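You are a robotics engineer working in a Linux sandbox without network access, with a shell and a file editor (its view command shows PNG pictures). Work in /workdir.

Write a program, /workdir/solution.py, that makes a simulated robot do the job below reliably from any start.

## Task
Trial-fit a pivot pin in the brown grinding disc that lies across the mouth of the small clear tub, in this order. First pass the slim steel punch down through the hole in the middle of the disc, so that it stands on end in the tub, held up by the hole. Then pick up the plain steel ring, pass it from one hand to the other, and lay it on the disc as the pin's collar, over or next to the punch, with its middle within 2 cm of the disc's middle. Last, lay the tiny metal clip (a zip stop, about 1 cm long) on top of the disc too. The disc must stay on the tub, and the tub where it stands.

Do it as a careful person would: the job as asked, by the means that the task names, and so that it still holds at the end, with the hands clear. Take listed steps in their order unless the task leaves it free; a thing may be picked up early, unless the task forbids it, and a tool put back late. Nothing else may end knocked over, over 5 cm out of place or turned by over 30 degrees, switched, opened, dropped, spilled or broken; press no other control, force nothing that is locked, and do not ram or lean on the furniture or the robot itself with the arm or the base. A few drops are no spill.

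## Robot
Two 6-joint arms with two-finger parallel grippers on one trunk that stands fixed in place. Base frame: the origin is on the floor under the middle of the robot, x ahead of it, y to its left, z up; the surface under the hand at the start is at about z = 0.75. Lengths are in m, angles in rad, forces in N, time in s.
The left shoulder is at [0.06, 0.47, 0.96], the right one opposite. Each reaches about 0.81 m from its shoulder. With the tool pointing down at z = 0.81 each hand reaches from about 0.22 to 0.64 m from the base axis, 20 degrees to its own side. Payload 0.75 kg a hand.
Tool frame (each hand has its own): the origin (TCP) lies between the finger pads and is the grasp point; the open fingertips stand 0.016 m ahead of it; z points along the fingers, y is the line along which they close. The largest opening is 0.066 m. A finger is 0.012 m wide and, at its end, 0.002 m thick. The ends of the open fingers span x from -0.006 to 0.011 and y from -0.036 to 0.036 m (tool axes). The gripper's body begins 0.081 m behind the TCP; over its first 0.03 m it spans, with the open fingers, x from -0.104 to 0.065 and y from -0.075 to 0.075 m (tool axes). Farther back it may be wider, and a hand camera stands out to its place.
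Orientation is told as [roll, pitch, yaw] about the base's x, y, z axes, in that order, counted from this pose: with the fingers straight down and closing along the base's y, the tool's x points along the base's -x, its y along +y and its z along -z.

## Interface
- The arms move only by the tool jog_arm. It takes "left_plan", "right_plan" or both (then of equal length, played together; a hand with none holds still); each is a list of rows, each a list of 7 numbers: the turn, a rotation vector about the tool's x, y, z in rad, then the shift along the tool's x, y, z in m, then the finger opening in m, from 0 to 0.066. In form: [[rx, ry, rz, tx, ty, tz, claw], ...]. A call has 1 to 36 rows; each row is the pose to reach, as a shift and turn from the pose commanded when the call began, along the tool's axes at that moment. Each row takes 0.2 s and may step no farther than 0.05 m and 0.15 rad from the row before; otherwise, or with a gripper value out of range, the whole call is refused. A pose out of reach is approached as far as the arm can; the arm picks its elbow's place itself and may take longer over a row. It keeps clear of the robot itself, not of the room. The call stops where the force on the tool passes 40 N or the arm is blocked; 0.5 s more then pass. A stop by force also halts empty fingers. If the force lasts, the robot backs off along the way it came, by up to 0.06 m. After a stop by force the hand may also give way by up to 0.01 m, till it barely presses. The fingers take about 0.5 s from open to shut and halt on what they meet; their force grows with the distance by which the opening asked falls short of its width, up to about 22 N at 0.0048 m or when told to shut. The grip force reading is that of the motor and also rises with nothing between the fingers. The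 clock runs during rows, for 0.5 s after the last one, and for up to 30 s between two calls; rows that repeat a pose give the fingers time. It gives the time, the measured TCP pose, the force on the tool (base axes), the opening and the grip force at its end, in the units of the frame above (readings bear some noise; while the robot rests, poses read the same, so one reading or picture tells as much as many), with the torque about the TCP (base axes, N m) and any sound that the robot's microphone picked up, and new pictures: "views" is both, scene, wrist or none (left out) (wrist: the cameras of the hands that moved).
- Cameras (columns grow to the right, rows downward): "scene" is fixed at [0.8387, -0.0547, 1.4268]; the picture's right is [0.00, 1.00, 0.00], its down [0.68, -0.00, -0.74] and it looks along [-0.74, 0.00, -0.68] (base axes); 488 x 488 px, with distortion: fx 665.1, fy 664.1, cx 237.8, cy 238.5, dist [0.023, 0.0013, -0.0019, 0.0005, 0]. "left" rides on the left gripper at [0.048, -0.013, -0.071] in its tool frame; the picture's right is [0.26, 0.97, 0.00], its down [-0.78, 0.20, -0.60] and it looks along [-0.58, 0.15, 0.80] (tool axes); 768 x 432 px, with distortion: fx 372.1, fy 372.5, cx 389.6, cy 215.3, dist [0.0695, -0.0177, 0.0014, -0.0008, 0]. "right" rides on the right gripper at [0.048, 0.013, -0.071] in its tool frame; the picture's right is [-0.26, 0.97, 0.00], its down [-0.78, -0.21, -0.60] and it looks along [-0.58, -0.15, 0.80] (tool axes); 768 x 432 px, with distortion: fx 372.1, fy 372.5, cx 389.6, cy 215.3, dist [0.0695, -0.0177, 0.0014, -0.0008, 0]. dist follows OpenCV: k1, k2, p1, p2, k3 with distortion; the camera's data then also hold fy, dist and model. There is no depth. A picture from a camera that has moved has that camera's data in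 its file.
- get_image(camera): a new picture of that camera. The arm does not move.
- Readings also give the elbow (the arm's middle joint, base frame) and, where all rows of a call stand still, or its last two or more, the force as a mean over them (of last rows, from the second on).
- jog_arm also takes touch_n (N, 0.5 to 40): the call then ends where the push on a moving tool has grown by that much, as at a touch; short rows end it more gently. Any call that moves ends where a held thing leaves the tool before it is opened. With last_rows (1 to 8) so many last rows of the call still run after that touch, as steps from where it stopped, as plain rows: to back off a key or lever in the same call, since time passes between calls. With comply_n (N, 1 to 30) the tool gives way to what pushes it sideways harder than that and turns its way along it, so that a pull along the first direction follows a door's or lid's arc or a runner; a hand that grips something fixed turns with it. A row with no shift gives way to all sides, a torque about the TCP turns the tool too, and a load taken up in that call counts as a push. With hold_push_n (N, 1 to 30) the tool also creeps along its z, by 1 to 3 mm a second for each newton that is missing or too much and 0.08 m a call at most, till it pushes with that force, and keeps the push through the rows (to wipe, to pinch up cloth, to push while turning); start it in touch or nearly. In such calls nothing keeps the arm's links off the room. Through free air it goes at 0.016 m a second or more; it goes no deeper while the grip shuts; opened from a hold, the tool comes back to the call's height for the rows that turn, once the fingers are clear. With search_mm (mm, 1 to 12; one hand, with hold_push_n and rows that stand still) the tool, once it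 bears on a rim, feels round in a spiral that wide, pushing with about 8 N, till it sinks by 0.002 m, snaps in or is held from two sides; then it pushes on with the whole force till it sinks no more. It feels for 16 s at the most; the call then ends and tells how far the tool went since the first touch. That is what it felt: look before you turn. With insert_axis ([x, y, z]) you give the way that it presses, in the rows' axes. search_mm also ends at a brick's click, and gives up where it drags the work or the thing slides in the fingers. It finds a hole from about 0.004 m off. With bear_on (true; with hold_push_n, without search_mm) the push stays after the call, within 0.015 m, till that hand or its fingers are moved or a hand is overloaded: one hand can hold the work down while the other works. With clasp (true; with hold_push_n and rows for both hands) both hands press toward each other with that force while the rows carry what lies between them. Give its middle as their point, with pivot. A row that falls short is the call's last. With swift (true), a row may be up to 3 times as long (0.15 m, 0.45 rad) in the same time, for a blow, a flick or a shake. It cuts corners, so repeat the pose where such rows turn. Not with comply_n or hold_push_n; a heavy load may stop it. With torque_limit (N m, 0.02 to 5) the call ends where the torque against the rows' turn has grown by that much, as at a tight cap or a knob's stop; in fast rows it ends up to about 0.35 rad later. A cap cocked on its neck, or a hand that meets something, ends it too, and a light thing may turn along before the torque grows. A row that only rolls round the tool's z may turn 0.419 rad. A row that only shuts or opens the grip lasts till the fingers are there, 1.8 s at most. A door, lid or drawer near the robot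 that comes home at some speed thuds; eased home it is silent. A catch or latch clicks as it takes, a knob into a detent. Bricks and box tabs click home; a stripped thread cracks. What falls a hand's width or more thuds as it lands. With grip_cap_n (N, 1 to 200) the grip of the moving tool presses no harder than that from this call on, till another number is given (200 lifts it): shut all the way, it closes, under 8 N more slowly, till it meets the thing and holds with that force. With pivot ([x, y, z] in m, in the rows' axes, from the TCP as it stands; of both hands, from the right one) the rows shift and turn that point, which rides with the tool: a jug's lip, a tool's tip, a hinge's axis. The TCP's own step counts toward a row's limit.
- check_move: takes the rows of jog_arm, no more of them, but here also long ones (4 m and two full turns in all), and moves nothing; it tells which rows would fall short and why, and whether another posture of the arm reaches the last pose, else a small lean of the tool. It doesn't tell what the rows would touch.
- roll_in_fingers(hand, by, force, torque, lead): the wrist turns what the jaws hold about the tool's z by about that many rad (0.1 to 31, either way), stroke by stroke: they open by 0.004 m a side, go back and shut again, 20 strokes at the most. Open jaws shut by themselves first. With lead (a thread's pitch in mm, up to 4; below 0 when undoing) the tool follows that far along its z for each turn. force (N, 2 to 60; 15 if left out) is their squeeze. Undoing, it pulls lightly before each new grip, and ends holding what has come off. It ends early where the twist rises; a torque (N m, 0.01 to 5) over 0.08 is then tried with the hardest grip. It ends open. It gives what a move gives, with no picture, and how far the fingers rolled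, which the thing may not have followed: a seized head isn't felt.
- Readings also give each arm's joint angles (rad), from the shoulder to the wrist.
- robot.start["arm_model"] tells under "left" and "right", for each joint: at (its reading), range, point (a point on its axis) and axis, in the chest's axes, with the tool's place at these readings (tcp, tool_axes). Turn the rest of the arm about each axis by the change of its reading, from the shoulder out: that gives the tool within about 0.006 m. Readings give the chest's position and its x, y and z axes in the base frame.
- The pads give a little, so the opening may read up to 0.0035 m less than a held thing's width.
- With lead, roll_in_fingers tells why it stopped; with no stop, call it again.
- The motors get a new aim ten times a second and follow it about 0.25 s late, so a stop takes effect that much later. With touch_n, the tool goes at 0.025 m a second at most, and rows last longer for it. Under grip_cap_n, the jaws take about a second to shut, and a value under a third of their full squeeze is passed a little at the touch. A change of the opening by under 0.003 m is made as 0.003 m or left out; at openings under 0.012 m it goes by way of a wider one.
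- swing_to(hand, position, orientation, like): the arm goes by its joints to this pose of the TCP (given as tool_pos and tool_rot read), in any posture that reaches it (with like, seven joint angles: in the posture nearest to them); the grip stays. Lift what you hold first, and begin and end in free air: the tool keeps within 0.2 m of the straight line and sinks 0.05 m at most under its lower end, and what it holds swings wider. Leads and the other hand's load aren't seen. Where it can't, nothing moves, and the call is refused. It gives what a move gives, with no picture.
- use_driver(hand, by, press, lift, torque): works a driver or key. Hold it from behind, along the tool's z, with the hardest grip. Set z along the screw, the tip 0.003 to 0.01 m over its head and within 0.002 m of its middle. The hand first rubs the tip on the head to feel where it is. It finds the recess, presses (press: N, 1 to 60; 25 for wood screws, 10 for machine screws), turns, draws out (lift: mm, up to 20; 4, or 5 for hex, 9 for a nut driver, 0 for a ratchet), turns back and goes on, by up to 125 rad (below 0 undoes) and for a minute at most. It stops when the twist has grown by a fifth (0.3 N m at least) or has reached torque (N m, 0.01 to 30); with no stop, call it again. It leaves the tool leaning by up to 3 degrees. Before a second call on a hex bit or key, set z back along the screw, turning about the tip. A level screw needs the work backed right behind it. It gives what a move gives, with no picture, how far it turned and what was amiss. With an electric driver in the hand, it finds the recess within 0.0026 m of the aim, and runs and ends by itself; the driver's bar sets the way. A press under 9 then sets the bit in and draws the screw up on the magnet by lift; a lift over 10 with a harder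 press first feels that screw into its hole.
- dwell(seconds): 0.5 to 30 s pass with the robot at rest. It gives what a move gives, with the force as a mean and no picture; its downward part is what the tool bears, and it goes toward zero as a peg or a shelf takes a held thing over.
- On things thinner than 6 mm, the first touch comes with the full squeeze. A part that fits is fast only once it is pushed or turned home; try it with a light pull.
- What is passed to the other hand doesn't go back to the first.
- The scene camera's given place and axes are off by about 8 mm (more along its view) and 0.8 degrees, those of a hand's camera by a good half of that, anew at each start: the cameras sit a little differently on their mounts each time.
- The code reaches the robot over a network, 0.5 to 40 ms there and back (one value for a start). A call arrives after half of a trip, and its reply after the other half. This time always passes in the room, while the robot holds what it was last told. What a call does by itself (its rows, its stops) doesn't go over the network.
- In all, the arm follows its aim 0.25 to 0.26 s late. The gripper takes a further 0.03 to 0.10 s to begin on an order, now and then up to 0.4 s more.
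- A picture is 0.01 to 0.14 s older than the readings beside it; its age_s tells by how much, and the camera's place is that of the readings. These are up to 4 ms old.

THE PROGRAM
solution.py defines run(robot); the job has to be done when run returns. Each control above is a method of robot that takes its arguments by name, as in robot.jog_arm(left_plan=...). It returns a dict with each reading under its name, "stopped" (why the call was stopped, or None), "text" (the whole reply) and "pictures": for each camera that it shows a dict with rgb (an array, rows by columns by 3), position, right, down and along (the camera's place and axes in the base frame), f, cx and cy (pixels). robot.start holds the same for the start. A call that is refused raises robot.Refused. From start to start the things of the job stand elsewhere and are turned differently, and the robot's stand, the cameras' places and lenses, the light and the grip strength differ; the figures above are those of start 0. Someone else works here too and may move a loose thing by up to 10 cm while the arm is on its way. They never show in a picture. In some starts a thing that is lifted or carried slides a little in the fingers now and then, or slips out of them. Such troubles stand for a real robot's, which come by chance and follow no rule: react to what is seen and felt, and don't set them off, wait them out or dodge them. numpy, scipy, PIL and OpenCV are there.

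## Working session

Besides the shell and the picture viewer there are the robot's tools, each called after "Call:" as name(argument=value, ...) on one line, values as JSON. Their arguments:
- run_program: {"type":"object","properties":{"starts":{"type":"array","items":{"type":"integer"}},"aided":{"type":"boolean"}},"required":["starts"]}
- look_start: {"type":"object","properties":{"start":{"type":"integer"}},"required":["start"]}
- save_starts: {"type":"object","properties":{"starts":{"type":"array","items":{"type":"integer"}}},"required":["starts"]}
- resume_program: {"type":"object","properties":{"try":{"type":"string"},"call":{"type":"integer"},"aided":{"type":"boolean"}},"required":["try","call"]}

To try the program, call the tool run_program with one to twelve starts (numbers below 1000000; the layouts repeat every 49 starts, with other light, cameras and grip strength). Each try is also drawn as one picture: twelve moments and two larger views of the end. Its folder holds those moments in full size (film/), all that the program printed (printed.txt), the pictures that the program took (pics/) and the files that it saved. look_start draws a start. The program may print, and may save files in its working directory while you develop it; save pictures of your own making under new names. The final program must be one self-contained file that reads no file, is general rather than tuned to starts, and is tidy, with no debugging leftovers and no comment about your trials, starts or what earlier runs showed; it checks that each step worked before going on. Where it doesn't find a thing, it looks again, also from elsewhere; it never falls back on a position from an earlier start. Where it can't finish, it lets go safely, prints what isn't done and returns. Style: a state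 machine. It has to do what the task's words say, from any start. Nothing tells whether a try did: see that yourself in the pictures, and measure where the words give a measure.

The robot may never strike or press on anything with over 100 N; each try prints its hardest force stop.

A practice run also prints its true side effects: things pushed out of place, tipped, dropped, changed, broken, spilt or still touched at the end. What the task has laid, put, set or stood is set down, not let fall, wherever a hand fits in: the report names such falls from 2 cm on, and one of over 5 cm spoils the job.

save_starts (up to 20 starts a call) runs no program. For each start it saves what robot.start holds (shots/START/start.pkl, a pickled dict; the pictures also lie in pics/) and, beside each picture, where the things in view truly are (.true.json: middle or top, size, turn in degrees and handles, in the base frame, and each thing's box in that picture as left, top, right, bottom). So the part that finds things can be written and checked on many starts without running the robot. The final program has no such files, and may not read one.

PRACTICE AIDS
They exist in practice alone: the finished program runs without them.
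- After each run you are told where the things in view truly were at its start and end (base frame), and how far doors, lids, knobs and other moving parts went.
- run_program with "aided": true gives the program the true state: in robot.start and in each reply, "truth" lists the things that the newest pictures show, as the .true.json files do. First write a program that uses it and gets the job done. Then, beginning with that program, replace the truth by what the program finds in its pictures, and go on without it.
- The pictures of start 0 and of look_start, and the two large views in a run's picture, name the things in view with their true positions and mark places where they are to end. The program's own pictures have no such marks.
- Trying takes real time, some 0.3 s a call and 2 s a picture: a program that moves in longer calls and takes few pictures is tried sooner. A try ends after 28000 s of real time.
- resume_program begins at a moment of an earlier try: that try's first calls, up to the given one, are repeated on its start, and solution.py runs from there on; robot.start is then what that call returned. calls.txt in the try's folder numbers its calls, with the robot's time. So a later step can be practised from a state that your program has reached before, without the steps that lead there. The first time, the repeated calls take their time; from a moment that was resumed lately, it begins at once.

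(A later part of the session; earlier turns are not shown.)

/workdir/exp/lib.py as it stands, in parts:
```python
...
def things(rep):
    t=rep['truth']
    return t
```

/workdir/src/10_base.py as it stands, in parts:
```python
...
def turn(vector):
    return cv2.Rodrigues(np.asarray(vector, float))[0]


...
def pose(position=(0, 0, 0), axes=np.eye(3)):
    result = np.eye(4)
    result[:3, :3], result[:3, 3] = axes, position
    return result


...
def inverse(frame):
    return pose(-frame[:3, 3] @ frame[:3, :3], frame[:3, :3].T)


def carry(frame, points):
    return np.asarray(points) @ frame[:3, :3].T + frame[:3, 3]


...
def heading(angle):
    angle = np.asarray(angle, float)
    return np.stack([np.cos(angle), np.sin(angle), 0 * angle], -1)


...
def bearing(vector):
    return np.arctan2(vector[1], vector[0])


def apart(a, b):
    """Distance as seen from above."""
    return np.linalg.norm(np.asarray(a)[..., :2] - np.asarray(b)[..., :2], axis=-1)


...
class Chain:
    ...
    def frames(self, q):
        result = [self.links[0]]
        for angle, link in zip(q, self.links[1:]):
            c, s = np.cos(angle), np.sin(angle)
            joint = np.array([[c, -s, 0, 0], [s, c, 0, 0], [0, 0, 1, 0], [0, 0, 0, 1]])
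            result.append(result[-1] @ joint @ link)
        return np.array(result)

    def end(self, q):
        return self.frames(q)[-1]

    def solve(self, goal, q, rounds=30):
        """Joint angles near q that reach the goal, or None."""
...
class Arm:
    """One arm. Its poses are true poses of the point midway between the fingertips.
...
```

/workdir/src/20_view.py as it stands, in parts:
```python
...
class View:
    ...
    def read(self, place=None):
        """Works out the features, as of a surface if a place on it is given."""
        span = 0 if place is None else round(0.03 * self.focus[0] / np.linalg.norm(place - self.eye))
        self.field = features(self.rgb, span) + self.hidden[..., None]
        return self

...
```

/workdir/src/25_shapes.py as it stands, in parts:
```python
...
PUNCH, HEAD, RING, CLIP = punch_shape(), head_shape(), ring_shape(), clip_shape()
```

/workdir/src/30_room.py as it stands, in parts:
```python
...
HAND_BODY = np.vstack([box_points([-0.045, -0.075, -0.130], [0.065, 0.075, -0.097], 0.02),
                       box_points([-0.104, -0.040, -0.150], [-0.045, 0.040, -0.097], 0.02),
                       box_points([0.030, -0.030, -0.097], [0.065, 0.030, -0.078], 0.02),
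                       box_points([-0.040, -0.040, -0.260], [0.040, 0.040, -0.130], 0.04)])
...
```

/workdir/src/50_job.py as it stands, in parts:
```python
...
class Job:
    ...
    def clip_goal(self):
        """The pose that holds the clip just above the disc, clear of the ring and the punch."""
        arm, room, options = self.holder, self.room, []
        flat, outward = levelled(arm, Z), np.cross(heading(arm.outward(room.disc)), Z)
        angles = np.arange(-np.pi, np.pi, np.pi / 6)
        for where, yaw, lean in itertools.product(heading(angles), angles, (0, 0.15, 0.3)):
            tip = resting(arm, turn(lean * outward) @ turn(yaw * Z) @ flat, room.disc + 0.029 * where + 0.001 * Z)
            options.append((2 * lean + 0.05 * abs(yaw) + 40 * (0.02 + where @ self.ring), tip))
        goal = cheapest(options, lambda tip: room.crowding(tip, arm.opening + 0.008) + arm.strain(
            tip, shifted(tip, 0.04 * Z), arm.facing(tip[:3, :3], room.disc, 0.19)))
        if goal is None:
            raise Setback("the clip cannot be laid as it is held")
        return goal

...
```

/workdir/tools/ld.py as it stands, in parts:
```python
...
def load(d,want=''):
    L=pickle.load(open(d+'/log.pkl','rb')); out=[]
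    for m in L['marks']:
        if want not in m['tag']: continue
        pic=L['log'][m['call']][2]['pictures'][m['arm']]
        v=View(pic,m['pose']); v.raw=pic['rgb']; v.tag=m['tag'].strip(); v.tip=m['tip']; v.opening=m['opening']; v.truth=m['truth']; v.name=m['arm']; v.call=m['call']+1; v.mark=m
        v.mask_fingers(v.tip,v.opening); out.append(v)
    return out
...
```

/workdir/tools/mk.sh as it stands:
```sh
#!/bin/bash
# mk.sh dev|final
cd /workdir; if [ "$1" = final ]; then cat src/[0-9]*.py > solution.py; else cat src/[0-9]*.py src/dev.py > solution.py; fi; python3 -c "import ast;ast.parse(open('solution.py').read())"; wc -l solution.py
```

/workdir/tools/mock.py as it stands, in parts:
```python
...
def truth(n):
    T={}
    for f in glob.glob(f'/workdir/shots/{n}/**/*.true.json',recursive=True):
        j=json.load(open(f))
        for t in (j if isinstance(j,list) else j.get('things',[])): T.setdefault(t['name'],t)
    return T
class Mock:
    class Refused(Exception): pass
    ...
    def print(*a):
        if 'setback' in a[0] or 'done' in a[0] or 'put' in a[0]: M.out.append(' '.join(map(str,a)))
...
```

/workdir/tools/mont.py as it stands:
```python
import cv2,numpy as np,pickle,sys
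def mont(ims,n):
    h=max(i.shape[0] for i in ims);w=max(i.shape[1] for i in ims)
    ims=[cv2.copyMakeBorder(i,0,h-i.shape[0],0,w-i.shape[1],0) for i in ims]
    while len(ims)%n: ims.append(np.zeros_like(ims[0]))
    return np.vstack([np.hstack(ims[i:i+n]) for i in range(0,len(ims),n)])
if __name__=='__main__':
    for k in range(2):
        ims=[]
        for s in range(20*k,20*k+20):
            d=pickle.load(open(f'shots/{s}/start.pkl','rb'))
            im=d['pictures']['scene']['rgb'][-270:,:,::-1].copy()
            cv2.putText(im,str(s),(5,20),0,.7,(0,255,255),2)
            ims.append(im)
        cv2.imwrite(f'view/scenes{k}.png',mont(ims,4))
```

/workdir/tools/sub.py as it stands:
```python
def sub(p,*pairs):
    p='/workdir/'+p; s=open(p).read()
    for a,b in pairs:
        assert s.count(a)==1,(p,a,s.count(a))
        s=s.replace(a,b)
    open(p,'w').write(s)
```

```bash
cd /workdir && python3 - <<'E'
exec(open('tools/sub.py').read())
sub('src/50_job.py',("itertools.product(heading(angles), angles, (0, 0.15, 0.3)):","itertools.product(heading(angles), angles, (0, 0.15, 0.3, 0.45, 0.6)):"))
sub('tools/mock.py',("    return T\n","    T.setdefault('zip stop',dict(centre=[.35,-.3,.75],yaw=0)); T.setdefault('steel ring',dict(centre=[.35,.2,.75],yaw=0)); T.setdefault('steel punch',dict(centre=[.45,.2,.75],yaw=0))\n    return T\n"))
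E
(python3 tools/mock.py 24 25 26 27 28 29 33 1:1 2:1 3:1 4:1 5:1 > /tmp/m1.txt 2>&1 & python3 tools/mock.py 6:1 7:1 8:1 9:1 10:1 11:1 12:1 13:1 14:1 15:1 16:1 17:1 > /tmp/m2.txt 2>&1; wait); cat /tmp/m1.txt /tmp/m2.txt
```

```text
24 [punch l lean 20 s0.0 c0.0] l:0.1 [ring l lean 0 s0.0 c0.0] r:0.1 [clip r lean 0 s0.0 c0.4] r:0.0 all done | t 468 calls 127 looks 45 cpu 20
25 [punch l lean 20 s0.0 c0.0] l:0.0 [ring l lean 0 s0.0 c0.0] r:0.0 [clip r lean 0 s0.0 c0.4] r:0.0 all done | t 423 calls 120 looks 45 cpu 20
26 [punch l lean 20 s0.0 c0.0] l:0.0 [ring l lean 0 s0.0 c0.0] r:0.1 [clip r lean 4 s0.1 c0.5] r:0.0 all done | t 440 calls 123 looks 45 cpu 21
27 [punch l lean 20 s0.1 c0.0] l:0.0 [ring l lean 4 s0.1 c0.0] r:0.2 [clip r lean 0 s0.0 c0.0] r:0.0 all done | t 442 calls 122 looks 46 cpu 22
28 [punch l lean 20 s0.1 c0.0] l:0.1 [ring l lean 24 s0.1 c0.0] r:0.0 [clip r lean 8 s0.0 c0.2] r:0.0 all done | t 431 calls 121 looks 46 cpu 21
29 [punch l lean 12 s0.1 c0.2] l:0.1 [ring l lean 0 s0.0 c0.0] r:0.1 [clip r lean 0 s0.0 c0.9] r:0.0 all done | t 448 calls 124 looks 48 cpu 24
33 [punch l lean 25 s0.0 c0.0] l:0.0 [ring l lean 4 s0.1 c0.0] r:0.0 [clip r lean 0 s0.0 c0.3] r:0.0 all done | t 438 calls 125 looks 46 cpu 22
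1:1 [punch r lean 16 s0.4 c0.5] r:0.0 [ring l lean 16 s0.0 c0.0] r:0.0 [clip r lean 0 s0.0 c0.0] r:0.0 all done | t 438 calls 122 looks 46 cpu 21
2:1 [punch l lean 20 s0.0 c0.0] l:0.1 [ring l lean 0 s0.0 c0.0] r:0.1 [clip r lean 0 s0.1 c0.0] r:0.0 all done | t 461 calls 128 looks 46 cpu 22
3:1 [punch l lean 16 s0.0 c0.0] l:0.0 [ring l lean 8 s0.0 c0.0] r:0.0 [clip r lean 0 s0.0 c0.6] r:0.0 all done | t 448 calls 123 looks 50 cpu 20
4:1 [punch l lean 20 s0.0 c0.0] l:0.1 [ring l lean 4 s0.0 c0.0] r:0.0 [clip r lean 0 s0.0 c0.0] r:0.0 all done | t 443 calls 122 looks 46 cpu 17
5:1 [punch l lean 12 s0.0 c0.0] l:0.1 [ring l lean 20 s0.0 c0.0] r:0.1 [clip r lean 16 s0.0 c0.0] r:0.0 all done | t 451 calls 126 looks 45 cpu 14
6:1 [punch l lean 12 s0.0 c0.2] l:0.0 [ring l lean 0 s0.0 c0.0] r:0.1 [clip r lean 0 s0.0 c0.0] r:0.0 all done | t 441 calls 123 looks 46 cpu 18
7:1 [punch l lean 20 s0.0 c0.0] l:0.2 [ring l lean 0 s0.0 c0.0] r:0.2 [clip r lean 0 s0.0 c0.0] r:0.0 all done | t 501 calls 135 looks 50 cpu 25
8:1 [punch l lean 12 s0.0 c0.0] put down l:0.0 [punch l lean 20 s0.0 c0.0] l:0.0 [ring l lean 36 s0.2 c0.0] r:0.1 [clip r lean 0 s0.0 c0.4] r:0.0 all done | t 574 calls 160 looks 58 cpu 31
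9:1 [punch l lean 20 s0.0 c0.0] l:0.1 [ring l lean 20 s0.0 c0.0] r:0.2 [clip r lean 12 s0.0 c0.5] r:0.0 all done | t 460 calls 128 looks 48 cpu 24
10:1 [punch l lean 20 s0.2 c0.0] l:0.0 [ring l lean 28 s0.0 c0.0] r:0.1 [clip r lean 8 s0.0 c0.0] r:0.0 all done | t 452 calls 126 looks 47 cpu 20
11:1 [punch l lean 12 s0.1 c0.1] l:0.1 [ring l lean 16 s0.0 c0.0] r:0.1 [clip r lean 12 s0.1 c0.8] r:0.0 all done | t 432 calls 122 looks 46 cpu 21
12:1 [punch l lean 12 s0.2 c0.2] l:0.1 [ring l lean 0 s0.0 c0.0] r:0.0 [clip r lean 0 s0.0 c0.0] r:0.0 all done | t 428 calls 122 looks 46 cpu 22
13:1 setback: no hand can get at the punch setback: no hand can get at the punch setback: no hand can get at the punch setback: no hand can get at the punch setback: no hand can get at the punch setback: no hand can get at the punch setback: no hand can get at the punch setback: no hand can get at the punch setback: no hand can get a | t 803 calls 157 looks 94 cpu 51
14:1 [punch l lean 12 s0.2 c0.3] l:0.1 [ring l lean 0 s0.0 c0.0] r:0.0 [clip r lean 0 s0.0 c0.9] r:0.0 all done | t 428 calls 120 looks 45 cpu 17
15:1 [punch l lean 20 s0.0 c0.0] l:0.0 [ring l lean 28 s0.0 c0.0] r:0.0 [clip r lean 4 s0.0 c0.1] r:0.0 all done | t 420 calls 120 looks 45 cpu 16
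16:1 [punch l lean 20 s0.0 c0.0] l:0.0 [ring l lean 0 s0.0 c0.0] r:0.0 [clip r lean 0 s0.0 c0.4] r:0.0 all done | t 410 calls 117 looks 45 cpu 16
17:1 [punch l lean 20 s0.0 c0.1] l:0.1 [ring l lean 8 s0.0 c0.0] r:0.1 [clip r lean 0 s0.0 c0.4] r:0.0 all done | t 434 calls 124 looks 47 cpu 18
```

```bash
cd /workdir && tools/mk.sh dev && cat > /tmp/t.py <<'E'
import sys; sys.argv=['x']
exec(open('/workdir/tools/mock.py').read())
M=Mock(13,1); f=M.things[PUNCH]; print(f[:3,3],np.degrees(bearing(f[:3,0])),M.disc,[apart(f[:3,3],[.06,y]) for y in(.47,-.47)])
E
python3 /tmp/t.py
```

```text
1671 solution.py
[0.61 0.2  0.75] -117.19449952911152 [ 0.43 -0.06  0.8 ] [np.float64(0.6174286127984229), np.float64(0.865702480046324)]
```

Call:
run_program(starts=[2,3,4,5,6,7], aided=true)

```text
start 2: the program ran to its end; ended at 599 s after 217 calls; force stops 0; side effects: none; picture: runs/012_start2/film.png
truly, at the start (base frame, m): steel punch middle [0.437, 0.186, 0.754], turned 81.0 degrees; small lidded tub middle [0.499, -0.06, 0.774], turned -90.0 degrees; steel ring middle [0.598, 0.246, 0.752], turned -72.0 degrees; grinding disc middle [0.499, -0.06, 0.8], turned -90.0 degrees; zip stop middle [0.508, -0.221, 0.751], turned -122.0 degrees; lid middle [0.419, -0.47, 0.758], turned -90.0 degrees
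truly, at the end (base frame, m): steel punch middle [0.497, -0.062, 0.786], turned -147.0 degrees; small lidded tub middle [0.499, -0.06, 0.774], turned -90.0 degrees; steel ring middle [0.495, -0.064, 0.804], turned -165.0 degrees; grinding disc middle [0.499, -0.06, 0.8], turned -90.0 degrees; zip stop middle [0.473, -0.045, 0.803], turned -31.0 degrees; lid middle [0.419, -0.47, 0.758], turned -90.0 degrees; lid middle [0.569, -0.48, 0.847], turned -90.0 degrees; parts jar middle [0.569, -0.48, 0.797], turned -90.0 degrees
truly, parts that move: left lid clip turns from 0 (shut) to 100 (open) degrees: -0 at the start, -0 to -0 on the way, -0 at the end
[105] setback: the left arm was stopped: stopped in row 11 (left hand): the held thing left the tool; the commanded pose is now the measured one
[217] all done
calls 217 looks 53 time 598.8 cpu 44

start 3: the program ran to its end; ended at 472 s after 173 calls; force stops 0; side effects: none; picture: runs/012_start3/film.png
truly, at the start (base frame, m): steel punch middle [0.423, 0.138, 0.754], turned -73.0 degrees; small lidded tub middle [0.374, -0.06, 0.774], turned -90.0 degrees; steel ring middle [0.505, 0.193, 0.752], turned -34.0 degrees; grinding disc middle [0.374, -0.06, 0.8], turned -90.0 degrees; zip stop middle [0.513, -0.294, 0.751], turned -63.0 degrees; left lid clip middle [0.604, -0.338, 0.798], turned to -0.0 degrees (shut 0.0, open 100.0); lid middle [0.444, -0.48, 0.847], turned -90.0 degrees; lid middle [0.294, -0.47, 0.758], turned -90.0 degrees; parts jar middle [0.444, -0.48, 0.797], turned -90.0 degrees; lid middle [0.604, -0.425, 0.809], turned -90.0 degrees
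truly, at the end (base frame, m): steel punch middle [0.375, -0.058, 0.786], turned 81.0 degrees; small lidded tub middle [0.374, -0.06, 0.774], turned -90.0 degrees; steel ring middle [0.375, -0.056, 0.804], turned 43.0 degrees; grinding disc middle [0.374, -0.06, 0.8], turned -90.0 degrees; zip stop middle [0.359, -0.087, 0.803], turned 55.0 degrees; lid middle [0.444, -0.48, 0.847], turned -90.0 degrees; lid middle [0.294, -0.47, 0.758], turned -90.0 degrees; parts jar middle [0.444, -0.48, 0.797], turned -90.0 degrees; lid middle [0.604, -0.425, 0.809], turned -90.0 degrees; left lid clip middle [0.604, -0.338, 0.798], turned to -0.0 degrees (shut 0.0, open 100.0); clip-lid box middle [0.604, -0.425, 0.78], turned -90.0 degrees; right lid clip middle [0.604, -0.512, 0.798], turned to -0.0 degrees (shut 0.0, open 100.0)
truly, parts that move: left lid clip turns from 0 (shut) to 100 (open) degrees: -0 at the start, -0 to -0 on the way, -0 at the end; right lid clip turns from 0 (shut) to 100 (open) degrees: -0 at the start, -0 to -0 on the way, -0 at the end; stapler arm turns from 0 (shut) to 9 (open) degrees: -0 at the start, -0 to -0 on the way, -0 at the end
[173] all done
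calls 173 looks 44 time 471.6 cpu 36

start 4: the program ran to its end; ended at 556 s after 220 calls; force stops 0; side effects: none; picture: runs/012_start4/film.png
truly, at the start (base frame, m): steel punch middle [0.375, 0.139, 0.754], turned 146.0 degrees; small lidded tub middle [0.453, -0.11, 0.774], turned -90.0 degrees; steel ring middle [0.474, 0.108, 0.752], turned 74.0 degrees; grinding disc middle [0.453, -0.11, 0.8], turned -90.0 degrees; zip stop middle [0.388, -0.22, 0.751], turned -80.0 degrees; lid middle [0.523, -0.53, 0.847], turned -90.0 degrees; lid middle [0.373, -0.52, 0.758], turned -90.0 degrees; parts jar middle [0.523, -0.53, 0.797], turned -90.0 degrees; left lid clip middle [0.683, -0.388, 0.798], turned to -0.0 degrees (shut 0.0, open 100.0)
truly, at the end (base frame, m): steel punch middle [0.454, -0.108, 0.786], turned 91.0 degrees; small lidded tub middle [0.453, -0.11, 0.774], turned -90.0 degrees; steel ring middle [0.488, -0.283, 0.752], turned -101.0 degrees; grinding disc middle [0.453, -0.11, 0.8], turned -90.0 degrees; zip stop middle [0.388, -0.22, 0.751], turned -80.0 degrees; lid middle [0.523, -0.53, 0.847], turned -90.0 degrees; lid middle [0.373, -0.52, 0.758], turned -90.0 degrees; parts jar middle [0.523, -0.53, 0.797], turned -90.0 degrees; lid middle [0.683, -0.475, 0.809], turned -90.0 degrees; left lid clip middle [0.683, -0.388, 0.798], turned to -0.0 degrees (shut 0.0, open 100.0)
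truly, parts that move: left lid clip turns from 0 (shut) to 100 (open) degrees: -0 at the start, -0 to -0 on the way, -0 at the end
[102] setback: the left arm was stopped: stopped in row 12 (left hand): the held thing left the tool; the commanded pose is now the measured one
[127] setback: the left hand cannot reach the disc
[129] setback: the left hand cannot reach the disc
[167] setback: the left hand cannot reach the disc
[169] setback: the left hand cannot reach the disc
[202] setback: the left hand cannot reach the disc
[204] setback: the left hand cannot reach the disc
[220] not done: ring, clip
calls 220 looks 49 time 556.4 cpu 38

start 5: the program ran to its end; ended at 470 s after 178 calls; force stops 0; side effects: none; picture: runs/012_start5/film.png
truly, at the start (base frame, m): steel punch middle [0.409, 0.228, 0.754], turned -160.0 degrees; small lidded tub middle [0.474, -0.01, 0.774], turned -90.0 degrees; steel ring middle [0.496, 0.151, 0.752], turned -132.0 degrees; grinding disc middle [0.474, -0.01, 0.8], turned -90.0 degrees; zip stop middle [0.553, -0.102, 0.751], turned -153.0 degrees; lid middle [0.394, -0.42, 0.758], turned -90.0 degrees
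truly, at the end (base frame, m): steel punch middle [0.475, -0.008, 0.786], turned 32.0 degrees; small lidded tub middle [0.474, -0.01, 0.774], turned -90.0 degrees; steel ring middle [0.478, -0.009, 0.804], turned -69.0 degrees; grinding disc middle [0.474, -0.01, 0.8], turned -90.0 degrees; zip stop middle [0.446, -0.025, 0.803], turned -151.0 degrees; lid middle [0.394, -0.42, 0.758], turned -90.0 degrees; lid middle [0.545, -0.43, 0.847], turned -92.0 degrees; parts jar middle [0.545, -0.43, 0.797], turned -91.0 degrees
truly, parts that move: left lid clip turns from 0 (shut) to 100 (open) degrees: -0 at the start, -0 to -0 on the way, -0 at the end
[178] all done
calls 178 looks 43 time 470.2 cpu 34

start 6: the program ran to its end; ended at 519 s after 185 calls; force stops 0; side effects: none; picture: runs/012_start6/film.png
truly, at the start (base frame, m): steel punch middle [0.37, 0.199, 0.754], turned -94.0 degrees; small lidded tub middle [0.41, 0.01, 0.774], turned -90.0 degrees; steel ring middle [0.487, 0.307, 0.752], turned 58.0 degrees; grinding disc middle [0.41, 0.01, 0.8], turned -90.0 degrees; zip stop middle [0.496, -0.173, 0.751], turned 55.0 degrees; lid middle [0.48, -0.41, 0.847], turned -90.0 degrees; lid middle [0.33, -0.4, 0.758], turned -90.0 degrees; left lid clip middle [0.64, -0.268, 0.798], turned to -0.0 degrees (shut 0.0, open 100.0); parts jar middle [0.48, -0.41, 0.797], turned -90.0 degrees; lid middle [0.64, -0.355, 0.809], turned -90.0 degrees
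truly, at the end (base frame, m): steel punch middle [0.41, 0.013, 0.786], turned 74.0 degrees; small lidded tub middle [0.41, 0.01, 0.774], turned -90.0 degrees; steel ring middle [0.411, 0.013, 0.804], turned 158.0 degrees; grinding disc middle [0.41, 0.01, 0.8], turned -90.0 degrees; zip stop middle [0.396, -0.015, 0.803], turned 57.0 degrees; lid middle [0.48, -0.41, 0.847], turned -90.0 degrees; lid middle [0.33, -0.4, 0.758], turned -90.0 degrees; parts jar middle [0.48, -0.41, 0.797], turned -90.0 degrees; lid middle [0.64, -0.355, 0.809], turned -90.0 degrees; right lid clip middle [0.64, -0.442, 0.798], turned to -0.0 degrees (shut 0.0, open 100.0); clip-lid box middle [0.64, -0.355, 0.78], turned -90.0 degrees; left lid clip middle [0.64, -0.268, 0.798], turned to -0.0 degrees (shut 0.0, open 100.0)
truly, parts that move: left lid clip turns from 0 (shut) to 100 (open) degrees: -0 at the start, -0 to -0 on the way, -0 at the end; right lid clip turns from 0 (shut) to 100 (open) degrees: -0 at the start, -0 to -0 on the way, -0 at the end
[185] all done
calls 185 looks 45 time 519.3 cpu 35

start 7: the program ran to its end; ended at 552 s after 191 calls; force stops 0; side effects: none; picture: runs/012_start7/film.png
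truly, at the start (base frame, m): steel punch middle [0.445, 0.214, 0.754], turned 136.0 degrees; small lidded tub middle [0.532, -0.06, 0.774], turned -90.0 degrees; steel ring middle [0.574, 0.229, 0.752], turned 74.0 degrees; grinding disc middle [0.532, -0.06, 0.8], turned -90.0 degrees; zip stop middle [0.462, -0.245, 0.751], turned 56.0 degrees; lid middle [0.452, -0.47, 0.758], turned -90.0 degrees
truly, at the end (base frame, m): steel punch middle [0.53, -0.06, 0.786], turned -133.0 degrees; small lidded tub middle [0.532, -0.06, 0.774], turned -90.0 degrees; steel ring middle [0.526, -0.063, 0.804], turned 31.0 degrees; grinding disc middle [0.532, -0.06, 0.8], turned -90.0 degrees; lid middle [0.452, -0.47, 0.758], turned -90.0 degrees; lid middle [0.602, -0.48, 0.847], turned -90.0 degrees; parts jar middle [0.602, -0.48, 0.797], turned -90.0 degrees
truly, parts that move: left lid clip turns from 0 (shut) to 100 (open) degrees: -0 at the start, -0 to -0 on the way, -0 at the end
[191] all done
calls 191 looks 46 time 552.3 cpu 40
```

```bash
cd /workdir && grep -v "settle" runs/012_start4/trace.txt | cut -c1-190 | sed -n 1,110p
```

```text
  0     0 == prepare
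 43   135 == fetch punch
 45   140   cands punch [440. 160.] ['0.99*', '0.69*', '0.69*', '0.43']
 49   151   confirm punch [373.6 138.9] (array([376.1, 140.1, 753.5]), 'yaw -33') err [ 1.1  1.1 -0.5] true yaw 146.0
 49   151   grasp left z [ 0.23 -0.15 -0.96] x [ 0.81 -0.52  0.28] open 0.024 strain 0.22 crowd 0.06
 52   166   fetch punch 0.79 at [372.8 141.3 753.5] moved [-3.4 -0.8  0. ] [ 0.   0.  -1.6] err [-2.2  2.3 -0.5]
 55   173   lower left [ 0.7 -0.6  3.7] [-0.2 -0.2  0.3] [-3.8, 1.3, 16.2]
 57   177   shut left 6.5 tip [353.6 154.9 754.3] drift [1.  1.  0.2]
 58   180 == fit punch
 63   196   disc study_disc right (array([0.2, 0.1, 0.1]), array([1.4, 2.6, 0.1])) slope 0.65
 65   203   disc study_disc right (array([-0.3, -0.1, -0.2]), array([ 1.2,  2.5, -0.1])) slope 0.64
 65   203   line_up punch 0.36 at [ 454.5 -105.5  845.7] moved [ 2.5  0.3 -1.7] [ 0.  -1.6 -0.4] err [ 1.5  2.5 -0.3]
 72   214   lower left [-0.1 -0.1  1.4] [-0.2 -0.2 -0. ] [-10.7, 9.1, 6.0]
 74   219 TRUTH steel punch [0.453, -0.11, 0.823] -> [0.454, -0.11, 0.791] 91.0 91
 74   219   lower left [1.3 0.  0.2] [-0.1 -0.1  0.2] [-13.8, 14.7, 7.6]
 75   220 TRUTH steel punch [0.454, -0.11, 0.791] -> [0.454, -0.108, 0.786] 91.0 95
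 77   224 == inspect
 81   236   disc study_disc right (array([-0.2, -0.2, -0.1]), array([1.2, 2.4, 0. ])) slope 0.56
 83   243   disc study_disc right (array([0.4, 0.2, 0.2]), array([1.7, 2.5, 0.3])) slope 0.55
 83   243   punch_head head of the punch 0.48 at [ 455.5 -103.   818.2] moved [-0.1  4.6  1.2] [ 0.   0.3 -3.8] err [ 1.5  5.  32.2]
 83   243 == fetch ring
 86   254   cands ring [440. 160.] ['0.81*', '0.09', '0.09', '0.09']
 90   266   confirm ring [474.7 108.9] (array([475.5, 111.7, 751.6]), 'yaw 1') err [ 1.5  3.7 -0.4] true yaw 74.0
 90   266   grasp left z [ 0.  0. -1.] x [-0. -1.  0.] open 0.038 strain 0.05 crowd 0.00
 92   272   fetch ring 0.78 at [472.4 112.1 751.6] moved [-3.1  0.4  0. ] [0. 0. 0.] err [-1.6  4.1 -0.4]
 98   281   lower left [-0.2  0.2  3.5] [ 0.  -0.2 -0.1] [-6.6, 6.8, 9.6]
100   284   shut left 21.5 tip [472.8 112.2 752.2] drift [ 0.4 -0.1 -0.5]
101   288 == pass ring
102   294 TRUTH steel ring [0.474, 0.109, 0.837] -> [0.388, -0.057, 0.752] -94.0 180
102   294 == setback: the left arm was stopped: stopped in row 12 (left hand): the held thing left the tool; the commanded pose is now the measured one
102   294 == recover
103   295   shut left 0.0 tip [379.6 -51.2 854.3] drift [ 0.1 -0.1  0.2]
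106   299 == inspect
110   315   disc study_disc right (array([0.5, 0.4, 0.2]), array([1.8, 2.8, 0.2])) slope 0.54
112   322   disc study_disc right (array([-0.6, -0.3, -0.2]), array([1.1, 2.5, 0.1])) slope 0.54
112   322   punch_head head of the punch 0.51 at [ 455.9 -102.7  818.4] moved [-0.1  4.6  1.1] [ 0.  -0.7 -3.5] err [ 1.9  5.3 32.4]
112   322 == fetch ring
114   327   cands ring [360. -40.] ['0.88*', '0.25', '0.22', '0.20']
118   338   confirm ring [390.8 -53.7] (array([391.1, -55.5, 751.6]), 'yaw 174') err [ 3.1  1.5 -0.4] true yaw -94.0
118   338   grasp right z [ 0.06 -0.04 -1.  ] x [-0.81  0.59 -0.07] open 0.038 strain 0.00 crowd 0.10
120   342   fetch ring 0.84 at [389.3 -55.2 751.6] moved [ 1.9 -0.1  0. ] [ 0.   0.  -0.8] err [ 1.3  1.8 -0.4]
124   350   lower right [0.2 0.1 2.3] [0.1 0.1 0. ] [2.1, 2.5, 11.4]
126   353   shut right 21.5 tip [389.1 -54.7 751.6] drift [-0.1  0.5  0.1]
127   357 == pass ring
127   357 == setback: the left hand cannot reach the disc
127   357 == recover
128   358   shut right 21.5 tip [388.8 -54.1 834.9] drift [0.3 0.5 0.9]
129   359 == pass ring
129   359 == setback: the left hand cannot reach the disc
129   359 == recover
130   361   shut right 21.5 tip [388.4 -53.8 838.1] drift [0.4 0.  0.6]
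131   362 == put down
133   365   cands clip [ 490.3 -281.4] ['0.36', '0.25']
135   371 TRUTH steel ring [0.485, -0.283, 0.831] -> [0.487, -0.286, 0.801] -93.0 180
135   371   lower right [ 0.1 -2.1 -1.9] [-0.3 -0.1 -0.1] [4.4, 3.7, 5.4]
136   373 TRUTH steel ring [0.487, -0.286, 0.801] -> [0.486, -0.284, 0.791] -93.0 180
136   373   lower right [-1.4 -0.3 -2.9] [-0.2  0.   0.4] [1.2, -0.1, 4.8]
137   374 TRUTH steel ring [0.486, -0.284, 0.791] -> [0.489, -0.283, 0.783] -93.0 180
137   374   lower right [1.3 0.8 0.1] [ 0.  -0.5  0.1] [-5.2, -1.3, 5.5]
138   376 TRUTH steel ring [0.489, -0.283, 0.783] -> [0.486, -0.284, 0.773] -93.0 180
138   376   lower right [-0.9 -0.1 -0.9] [ 0.1 -0.4  0. ] [5.2, 2.5, 5.0]
139   377 TRUTH steel ring [0.486, -0.284, 0.773] -> [0.486, -0.284, 0.763] -93.0 180
139   377   lower right [-1.5  0.  -0.5] [-0.  -0.   0.1] [-13.9, -5.8, 4.7]
140   379 TRUTH steel ring [0.486, -0.284, 0.763] -> [0.487, -0.285, 0.752] -93.0 180
140   379   lower right [-0.4 -0.7 -1.1] [-0.3 -0.1 -0. ] [-14.8, -6.5, 5.8]
145   388 == inspect
147   394   disc study_disc right (array([-0.5, -0.1, -0.2]), array([1.3, 2.7, 0.1])) slope 0.55
150   404   disc study_disc right (array([-0.2, -0.2, -0.1]), array([ 1.1,  2.4, -0.1])) slope 0.54
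150   404   punch_head head of the punch 0.50 at [ 455.1 -102.8  818.3] moved [-0.1  4.6  0.8] [ 0.  -1.2 -4.4] err [ 1.1  5.2 32.3]
150   404 == fetch ring
152   408   cands ring [ 480. -280.] ['0.94*', '0.18', '0.17', '0.16']
156   418   confirm ring [ 491.5 -280.6] (array([ 492.1, -281.4,  751.6]), 'yaw -5') err [ 5.1  3.6 -0.4] true yaw -93.0
156   418   grasp right z [ 0.  0. -1.] x [-1.  0.  0.] open 0.038 strain 0.00 crowd 0.00
158   423   fetch ring 0.77 at [ 489.7 -282.1  751.6] moved [-2.3 -0.9  0. ] [ 0.   0.  -0.9] err [ 2.7  2.9 -0.4]
164   432   lower right [1.3 0.1 2.1] [-0.1 -0.3  0.1] [-7.2, -3.8, 7.4]
166   435   shut right 21.5 tip [ 490.9 -282.3  751.3] drift [-0.  -0.3  0.3]
167   439 == pass ring
167   439 == setback: the left hand cannot reach the disc
167   439 == recover
168   441   shut right 21.5 tip [ 490.2 -283.1  837.1] drift [0.6 0.2 0.9]
169   442 == pass ring
169   442 == setback: the left hand cannot reach the disc
169   442 == recover
170   444   shut right 21.5 tip [ 490.5 -282.7  839. ] drift [-0.1  0.1  0.1]
170   444 == put down
172   449   cands clip [ 490.2 -281.2] ['0.25', '0.06']
174   457 TRUTH steel ring [0.487, -0.285, 0.833] -> [0.487, -0.284, 0.804] -94.0 180
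174   457   lower right [-0.4 -0.   0.8] [ 0.1 -0.   0.2] [4.7, 2.7, 5.3]
175   458 TRUTH steel ring [0.487, -0.284, 0.804] -> [0.487, -0.284, 0.794] -94.0 180
175   458   lower right [-0.5  0.4  0.6] [ 0.  -0.   0.3] [3.9, 2.0, 5.9]
176   460 TRUTH steel ring [0.487, -0.284, 0.794] -> [0.487, -0.285, 0.783] -94.0 180
176   460   lower right [-0.4 -1.1  0.5] [ 0.2 -0.1 -0.1] [4.8, 3.2, 5.0]
177   461 TRUTH steel ring [0.487, -0.285, 0.783] -> [0.489, -0.283, 0.775] -94.0 180
177   461   lower right [0.9 1.4 2.1] [ 0.1 -0.5  0. ] [-5.1, -3.4, 4.8]
178   463 TRUTH steel ring [0.489, -0.283, 0.775] -> [0.487, -0.284, 0.764] -94.0 180
178   463   lower right [-0.7 -0.5  0.7] [ 0.3 -0.   0.1] [3.7, 3.0, 5.5]
179   465 TRUTH steel ring [0.487, -0.284, 0.764] -> [0.487, -0.284, 0.755] -94.0 180
179   465   lower right [-0.1 -0.1  1.8] [ 0.  -0.2  0.2] [-12.3, -5.7, 5.6]
181   467 TRUTH steel ring [0.487, -0.284, 0.755] -> [0.487, -0.284, 0.752] -94.0 180
184   474 == inspect
186   479   disc study_disc right (array([-0. , -0.2,  0.1]), array([1.3, 2.5, 0.1])) slope 0.55
188   487   disc study_disc right (array([ 0.1, -0.2, -0.2]), array([ 1.4,  2.3, -0.1])) slope 0.55
188   487   punch_head head of the punch 0.51 at [ 455.  -102.9  818.4] moved [-0.2  4.6  0.7] [ 0.  -1.  -4.9] err [ 1.   5.1 32.4]
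188   487 == fetch ring
190   491   cands ring [ 500. -280.] ['0.98*', '0.22', '0.21', '0.10']
194   502   confirm ring [ 491.5 -279.9] (array([ 492.7, -280.2,  751.6]), 'yaw 5') err [ 5.7  3.8 -0.4] true yaw -94.0
194   502   grasp right z [ 0.  0. -1.] x [-1.  0.  0.] open 0.038 strain 0.00 crowd 0.00
196   506   fetch ring 0.77 at [ 489.7 -281.1  751.6] moved [-3.1 -0.7  0. ] [ 0.  0. -1.] err [ 2.7  2.9 -0.4]
199   512   lower right [-1.  -0.4  2.2] [-0.1  0.2  0.5] [-5.0, -2.1, 11.4]
201   515   shut right 21.5 tip [ 489.  -280.7  751.4] drift [0.5 0.9 0.3]
```

View /workdir/runs/012_start7/film.png

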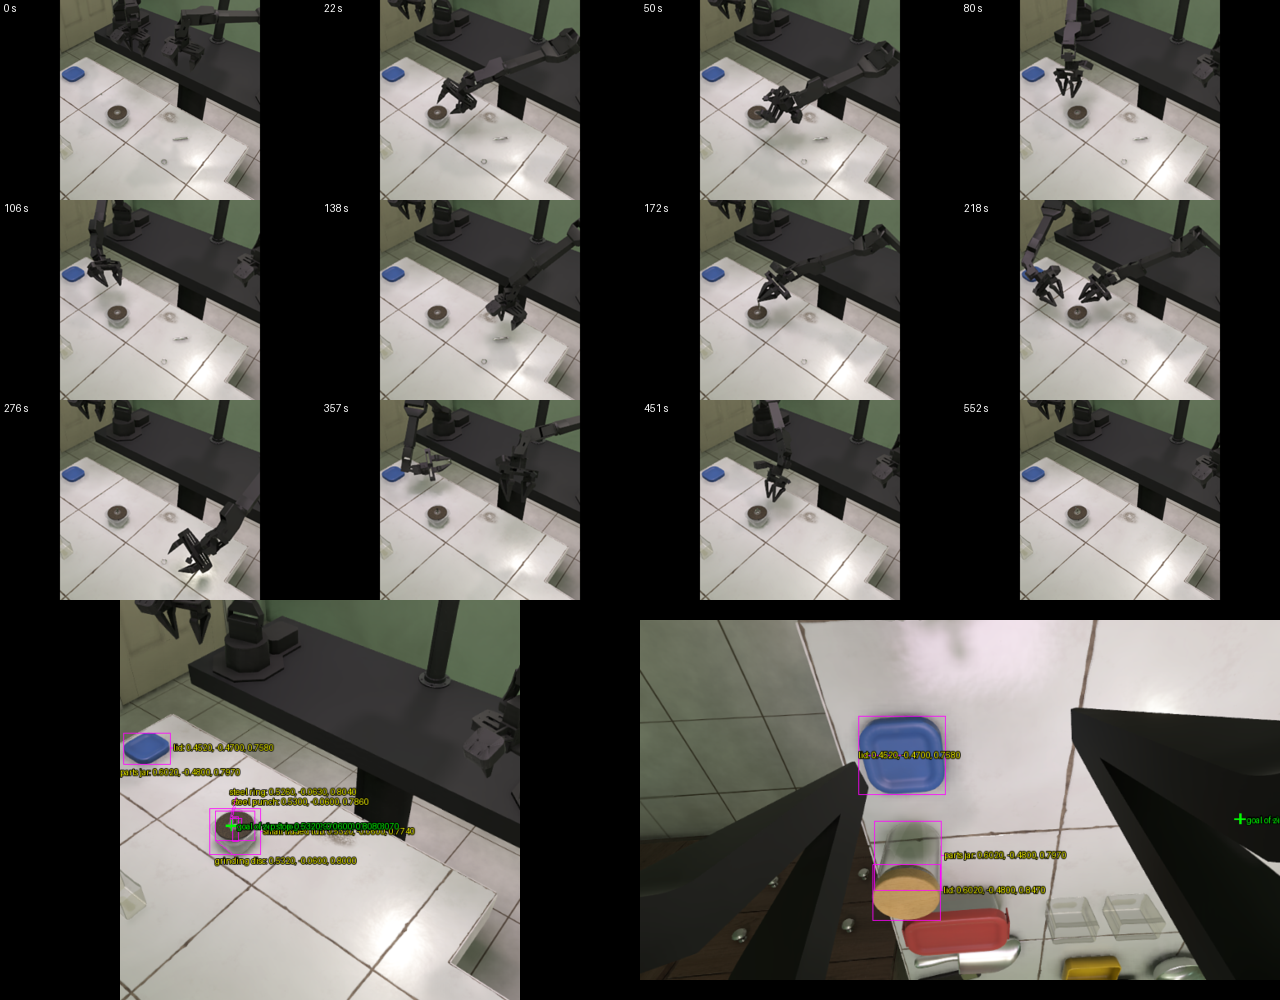

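```bash
cd /workdir && tail -22 runs/012_start7/trace.txt | cut -c1-170; cat > /tmp/t.py <<'E'
exec(open('/workdir/tools/ld.py').read())
L=pickle.load(open('runs/012_start5/log.pkl','rb'))
last=None
for i,(n,kw,r) in enumerate(L['log']):
    if isinstance(r,dict):
        for t in r.get('truth',[]):
            if t['name']=='parts jar':
                k=(tuple(t['centre']),t.get('yaw'),t.get('size'))
                if k!=last: print(i+1,n,k)
                last=k
        if n=='jog_arm' and 'right_plan' in kw:
            p=np.array(r['right_tool_pos'])
            if apart(p,[.544,-.43])<.25: print('  ',i+1,p,np.array(r['right_tool_rot']),r['right_wrist_force'])
E
python3 /tmp/t.py; grep -n "==" runs/012_start5/trace.txt
```

```text
164   485   confirm clip [ 459.8 -240. ] (array([ 459.1, -240.5,  751.5]), 'yaw -124') err [-2.9  4.5  0.5] true yaw 56.0
164   485   grasp right z [ 0.  0. -1.] x [-0.56 -0.83  0.  ] open 0.022 strain 0.00 crowd 0.13
166   491   fetch clip 0.42 at [ 459.7 -240.4  751.5] moved [-0.5  0.4  0. ] [0.  0.  0.3] err [-2.3  4.6  0.5]
169   496   settle right [ 0.6  0.  -0.1] [-0.  -0.3 -0.3] q [ 0.53  0.65  1.6  -0.05  0.88 -0.47]
170   498   lower right [-0.   0.2  2.7] [-0.1 -0.1 -0. ] [-13.0, -7.3, 9.1]
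172   502   shut right 3.8 tip [ 459.9 -240.1  751.6] drift [ 0.4 -0.2  0.3]
173   505 == lay clip
175   509   disc lay_clip right (array([-0.7,  0.2, -0.2]), array([-4.3,  5. , -0.2])) slope 0.98
178   515   settle right [0.4 0.1 0.8] [ 0.1 -0.  -0.3] q [ 0.72  0.8   1.13 -0.05  0.91 -0.28]
179   516   lower right [ 0.4 -0.5 -0.3] [ 0.1 -0.  -0.2] [0.8, 0.4, 5.0]
180   518 TRUTH zip stop [0.517, -0.086, 0.807] -> [0.517, -0.086, 0.803] 55.0 0
182   522 == inspect
184   526   disc study_disc right (array([ 0.6, -0.2,  0.1]), array([-3.7,  4.8, -0.1])) slope 0.55
186   532   disc study_disc right (array([ 0.1, -0.1,  0.1]), array([-3.6,  4.6, -0. ])) slope 0.54
186   532   punch_head head of the punch 0.42 at [523.6 -58.1 817.9] moved [ 0.1 -2.9 -4.7] [ 0.  -5.9  6.4] err [-6.4  1.9 31.9]
188   537   disc study_disc right (array([-0.1,  0.1,  0. ]), array([-3.8,  4.9, -0.1])) slope 1.11
190   542   disc study_disc right (array([ 0.1, -0. , -0. ]), array([-3.7,  4.9, -0.1])) slope 1.11
190   542   on_disc ring 0.49 at [522.8 -58.  804.8] moved [-5.4 -2.9  0.1] [ 2.8 -3.6  0. ] err [-3.2  5.   0.8]
190   542   on_disc clip 1.18 at [513.4 -80.8 803.5] moved [ 0.1 -0.2  0.5] [0.  0.  0.2] err [-3.6  5.2  0.5]
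190   542   on_disc clip 1.18 at [513.4 -80.8 803.5] moved [0.1 0.2 0.5] [ 0.   0.  -0.6] err [-3.6  5.2  0.5]
190   542 == finish
191   552 == all done
2 swing_to ((0.544, -0.43, 0.797), -90.0, [0.085, 0.085, 0.094])
   5 [ 0.32 -0.4   1.05] [0.   0.   0.25] [9.0, 3.1, 3.3]
   39 [ 0.32 -0.4   1.05] [ 0.   -0.01  0.23] [11.7, 4.6, 3.2]
   40 [ 0.32 -0.4   1.05] [-0.   -0.    0.25] [10.9, 3.7, 2.7]
   85 [ 0.32 -0.4   1.05] [-0.01  0.    0.26] [10.3, 4.0, 2.0]
   86 [ 0.32 -0.4   1.05] [-0.    0.    0.26] [11.8, 3.9, 3.4]
   105 [ 0.4  -0.24  0.89] [1.8  1.48 0.97] [-17.8, -1.8, 10.8]
   106 [ 0.39 -0.24  0.91] [1.93 1.49 1.1 ] [14.6, 3.9, -10.3]
145 get_image ((0.545, -0.43, 0.797), -91.0, [0.085, 0.085, 0.094])
   178 [ 0.32 -0.4   1.05] [0.   0.   0.25] [12.0, 2.7, 4.5]
1:  0     0 == prepare
2: 41   118 == fetch punch
10: 56   156 == fit punch
22: 78   204 == inspect
26: 84   222 == fetch ring
34:102   272 == pass ring
39:117   305 == lay ring
49:133   358 == inspect
56:143   391 == fetch clip
64:158   423 == lay clip
69:169   442 == inspect
78:177   461 == finish
79:178   470 == all done
```

```bash
cd /workdir && cat > tools/replay.py <<'E'
# helper: commanded joint paths of a logged run
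exec(open('/workdir/tools/ld.py').read())
class R0:
    def __init__(s,start): s.start=start
def paths(d):
    L=pickle.load(open(d+'/log.pkl','rb')); rd=dict(L['start']); arms={n:Arm(R0(L['start']),rd,n) for n in('left','right')}
    cmd={n:a.q for n,a in arms.items()}; out=[]
    for i,(n,kw,r) in enumerate(L['log']):
        if not isinstance(r,dict): continue
        if n=='swing_to': cmd[kw['hand']]=np.delete(kw['like'],2); rd.update(r)
        if n=='jog_arm':
            (k,rows),=[(k,v) for k,v in kw.items() if k.endswith('_plan')]; a=arms[k[:-5]]; o=a.motor.end(cmd[a.name]); q=cmd[a.name]; qs=[]
            for row in rows:
                q2=a.motor.solve(o@pose(row[3:6],turn(row[:3])),q); q=q if q2 is None else q2; qs.append(q)
            rd.update(r); cmd[a.name]=a.q if r['stopped'] else q; out.append((i+1,a,qs,r))
    return L,arms,out
E
cat > /tmp/t.py <<'E'
exec(open('/workdir/tools/replay.py').read())
L,arms,out=paths('runs/012_start5')
def dj(p): return np.hypot(np.maximum(apart(p,[.544,-.43])-.043,0),np.maximum(p[:,2]-.853,0))
for i,a,qs,r in out:
    if a.name!='right': continue
    best=None
    for k,q in enumerate(qs):
        fr=a.real.frames(q); body=carry(fr[6],HAND_BODY); links=np.vstack([np.linspace(fr[j,:3,3],fr[j+1,:3,3],10) for j in range(1,6)])
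        c=(dj(body).min(),dj(links).min(),k,HAND_BODY[dj(body).argmin()],fr[6,:3,3],fr[4,:3,3],fr[3,:3,3])
        if best is None or c[0]<best[0]: best=c
    if best[0]<.06: print(i,len(qs),best)
a=arms['right']; fr=a.real.frames(a.EASY_POSTURE); print([carry(inverse(fr[6]),f[:3,3]) for f in fr]); print(fr[:,:3,3])
E
python3 /tmp/t.py; ls runs/012_start5/film
```

```text
105 33 (np.float64(0.0), np.float64(0.043566044858734165), 28, array([-0.04, -0.04, -0.23]), array([ 0.38, -0.23,  0.9 ]), array([ 0.53, -0.39,  0.9 ]), array([ 0.46, -0.4 ,  0.97]))
106 4 (np.float64(0.009828402531919855), np.float64(0.05458071380859009), 0, array([-0.04, -0.04, -0.26]), array([ 0.39, -0.23,  0.91]), array([ 0.53, -0.39,  0.91]), array([ 0.46, -0.4 ,  0.98]))
108 7 (np.float64(0.0), np.float64(0.04333299459040942), 1, array([-0.04, -0.04, -0.26]), array([ 0.38, -0.23,  0.9 ]), array([ 0.52, -0.39,  0.9 ]), array([ 0.46, -0.4 ,  0.97]))
110 3 (np.float64(0.0), np.float64(0.03559952718612328), 0, array([-0.04, -0.04, -0.26]), array([ 0.36, -0.21,  0.88]), array([ 0.51, -0.37,  0.87]), array([ 0.45, -0.38,  0.95]))
111 8 (np.float64(0.0), np.float64(0.04615147455032389), 0, array([-0.04, -0.04, -0.26]), array([ 0.37, -0.21,  0.89]), array([ 0.51, -0.37,  0.89]), array([ 0.45, -0.38,  0.96]))
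112 6 (np.float64(0.02252509019993576), np.float64(0.0764839069236663), 0, array([-0.04,  0.  , -0.26]), array([ 0.35, -0.2 ,  0.92]), array([ 0.49, -0.36,  0.92]), array([ 0.43, -0.38,  0.99]))
113 2 (np.float64(0.02081074430112606), np.float64(0.07970229208785884), 0, array([-0.04,  0.  , -0.26]), array([ 0.35, -0.19,  0.92]), array([ 0.48, -0.36,  0.91]), array([ 0.42, -0.37,  0.99]))
114 8 (np.float64(0.02081074430112606), np.float64(0.07970229208785884), 0, array([-0.04,  0.  , -0.26]), array([ 0.35, -0.19,  0.92]), array([ 0.48, -0.36,  0.91]), array([ 0.42, -0.37,  0.99]))
120 35 (np.float64(0.028959219349887978), np.float64(0.08621431273718386), 0, array([-0.04,  0.  , -0.26]), array([ 0.35, -0.19,  0.93]), array([ 0.48, -0.36,  0.92]), array([ 0.42, -0.37,  1.  ]))
[array([ 0.48, -0.  , -0.08]), array([ 0.47, -0.  , -0.13]), array([ 0.27, -0.  , -0.35]), array([ 0.09, -0.  , -0.26]), array([-0.  ,  0.  , -0.22]), array([-0.  , -0.  , -0.11]), array([0., 0., 0.])]
[[ 0.06 -0.47  0.91]
 [ 0.06 -0.47  0.96]
 [ 0.17 -0.38  1.23]
 [ 0.32 -0.25  1.18]
 [ 0.39 -0.19  1.16]
 [ 0.41 -0.17  1.06]
 [ 0.43 -0.15  0.95]]
00_0s.png
01_22s.png
02_42s.png
03_70s.png
04_98s.png
05_119s.png
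06_163s.png
07_198s.png
08_259s.png
09_333s.png
10_396s.png
11_470s.png
```

```bash
cd /workdir && cat > /tmp/t.py <<'E'
import json,glob,pickle,numpy as np,collections
allT=collections.defaultdict(dict)
for n in range(40):
    for f in glob.glob(f'/workdir/shots/{n}/**/*.true.json',recursive=True):
        j=json.load(open(f))
        for t in (j if isinstance(j,list) else j.get('things',[])): allT[n][(t['name'],tuple(np.round(t.get('centre',t.get('top')),2)))]=t
for d in glob.glob('/workdir/runs/01[012]_*'):
    n=int(d.split('start')[1])%49
    try: L=pickle.load(open(d+'/log.pkl','rb'))
    except Exception as e: continue
    for c in L['log']:
        r=c[2] if isinstance(c,tuple) else c
        if isinstance(r,dict):
            for t in r.get('truth',[]) or []:
                if t['name'] not in('steel punch','steel ring','zip stop') and 'centre' in t: allT[n][(t['name'],tuple(np.round(t['centre'],2)))]=t
by=collections.defaultdict(list)
for n,T in allT.items():
    tub=[t for t in T.values() if t['name']=='grinding disc'][0]['centre']
    for t in T.values():
        if t['name'] in('steel punch','steel ring','zip stop','grinding disc','small lidded tub') or 'centre' not in t: continue
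        c=t['centre']; s=t.get('size') or [0,0,0]
        if c[0]-max(s[:2])/2<.82 and abs(c[1])<.8 and c[0]>0: by[t['name']].append([*c,c[0]-tub[0],c[1]-tub[1],*s,c[2]+s[2]/2])
np.set_printoptions(precision=2,suppress=True,linewidth=200)
for k,v in by.items():
    v=np.array(v); print(f'{k:28s}',len(v),'x',v[:,0].min(),v[:,0].max(),'y',v[:,1].min(),v[:,1].max(),'rel',v[:,3:5].min(0),v[:,3:5].max(0),'size',v[:,5:8].max(0),'top %.3f'%v[:,8].max())
E
python3 /tmp/t.py
```

```text
lid                          85 x 0.286 0.762 y -0.53 -0.351 rel [-0.08 -0.42] [ 0.23 -0.36] size [0.17 0.1  0.03] top 0.859
left lid clip                26 x 0.596 0.762 y -0.388 -0.264 rel [ 0.23 -0.28] [ 0.23 -0.28] size [0. 0. 0.] top 0.798
parts jar                    27 x 0.436 0.602 y -0.53 -0.406 rel [ 0.07 -0.42] [ 0.07 -0.42] size [0.09 0.09 0.09] top 0.844
clip-lid box                 17 x 0.596 0.762 y -0.475 -0.351 rel [ 0.23 -0.37] [ 0.23 -0.36] size [0.17 0.09 0.06] top 0.810
right lid clip               6 x 0.596 0.741 y -0.562 -0.442 rel [ 0.23 -0.45] [ 0.23 -0.45] size [0. 0. 0.] top 0.798
open gusset bag              27 x 0.74 0.79 y -0.27 -0.06 rel [ 0.26 -0.18] [ 0.37 -0.05] size [0. 0. 0.] top 0.778
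steel weighing dish          3 x 0.856 0.873 y 0.0 0.05 rel [0.49 0.11] [0.49 0.11] size [0.11 0.11 0.03] top 0.783
flour scoop                  11 x 0.736 0.881 y -0.46 -0.34 rel [ 0.37 -0.35] [ 0.37 -0.35] size [0.22 0.07 0.04] top 0.791
yellow sorting tray          3 x 0.851 0.868 y -0.191 -0.141 rel [ 0.48 -0.08] [ 0.48 -0.08] size [0.12 0.09 0.03] top 0.776
```

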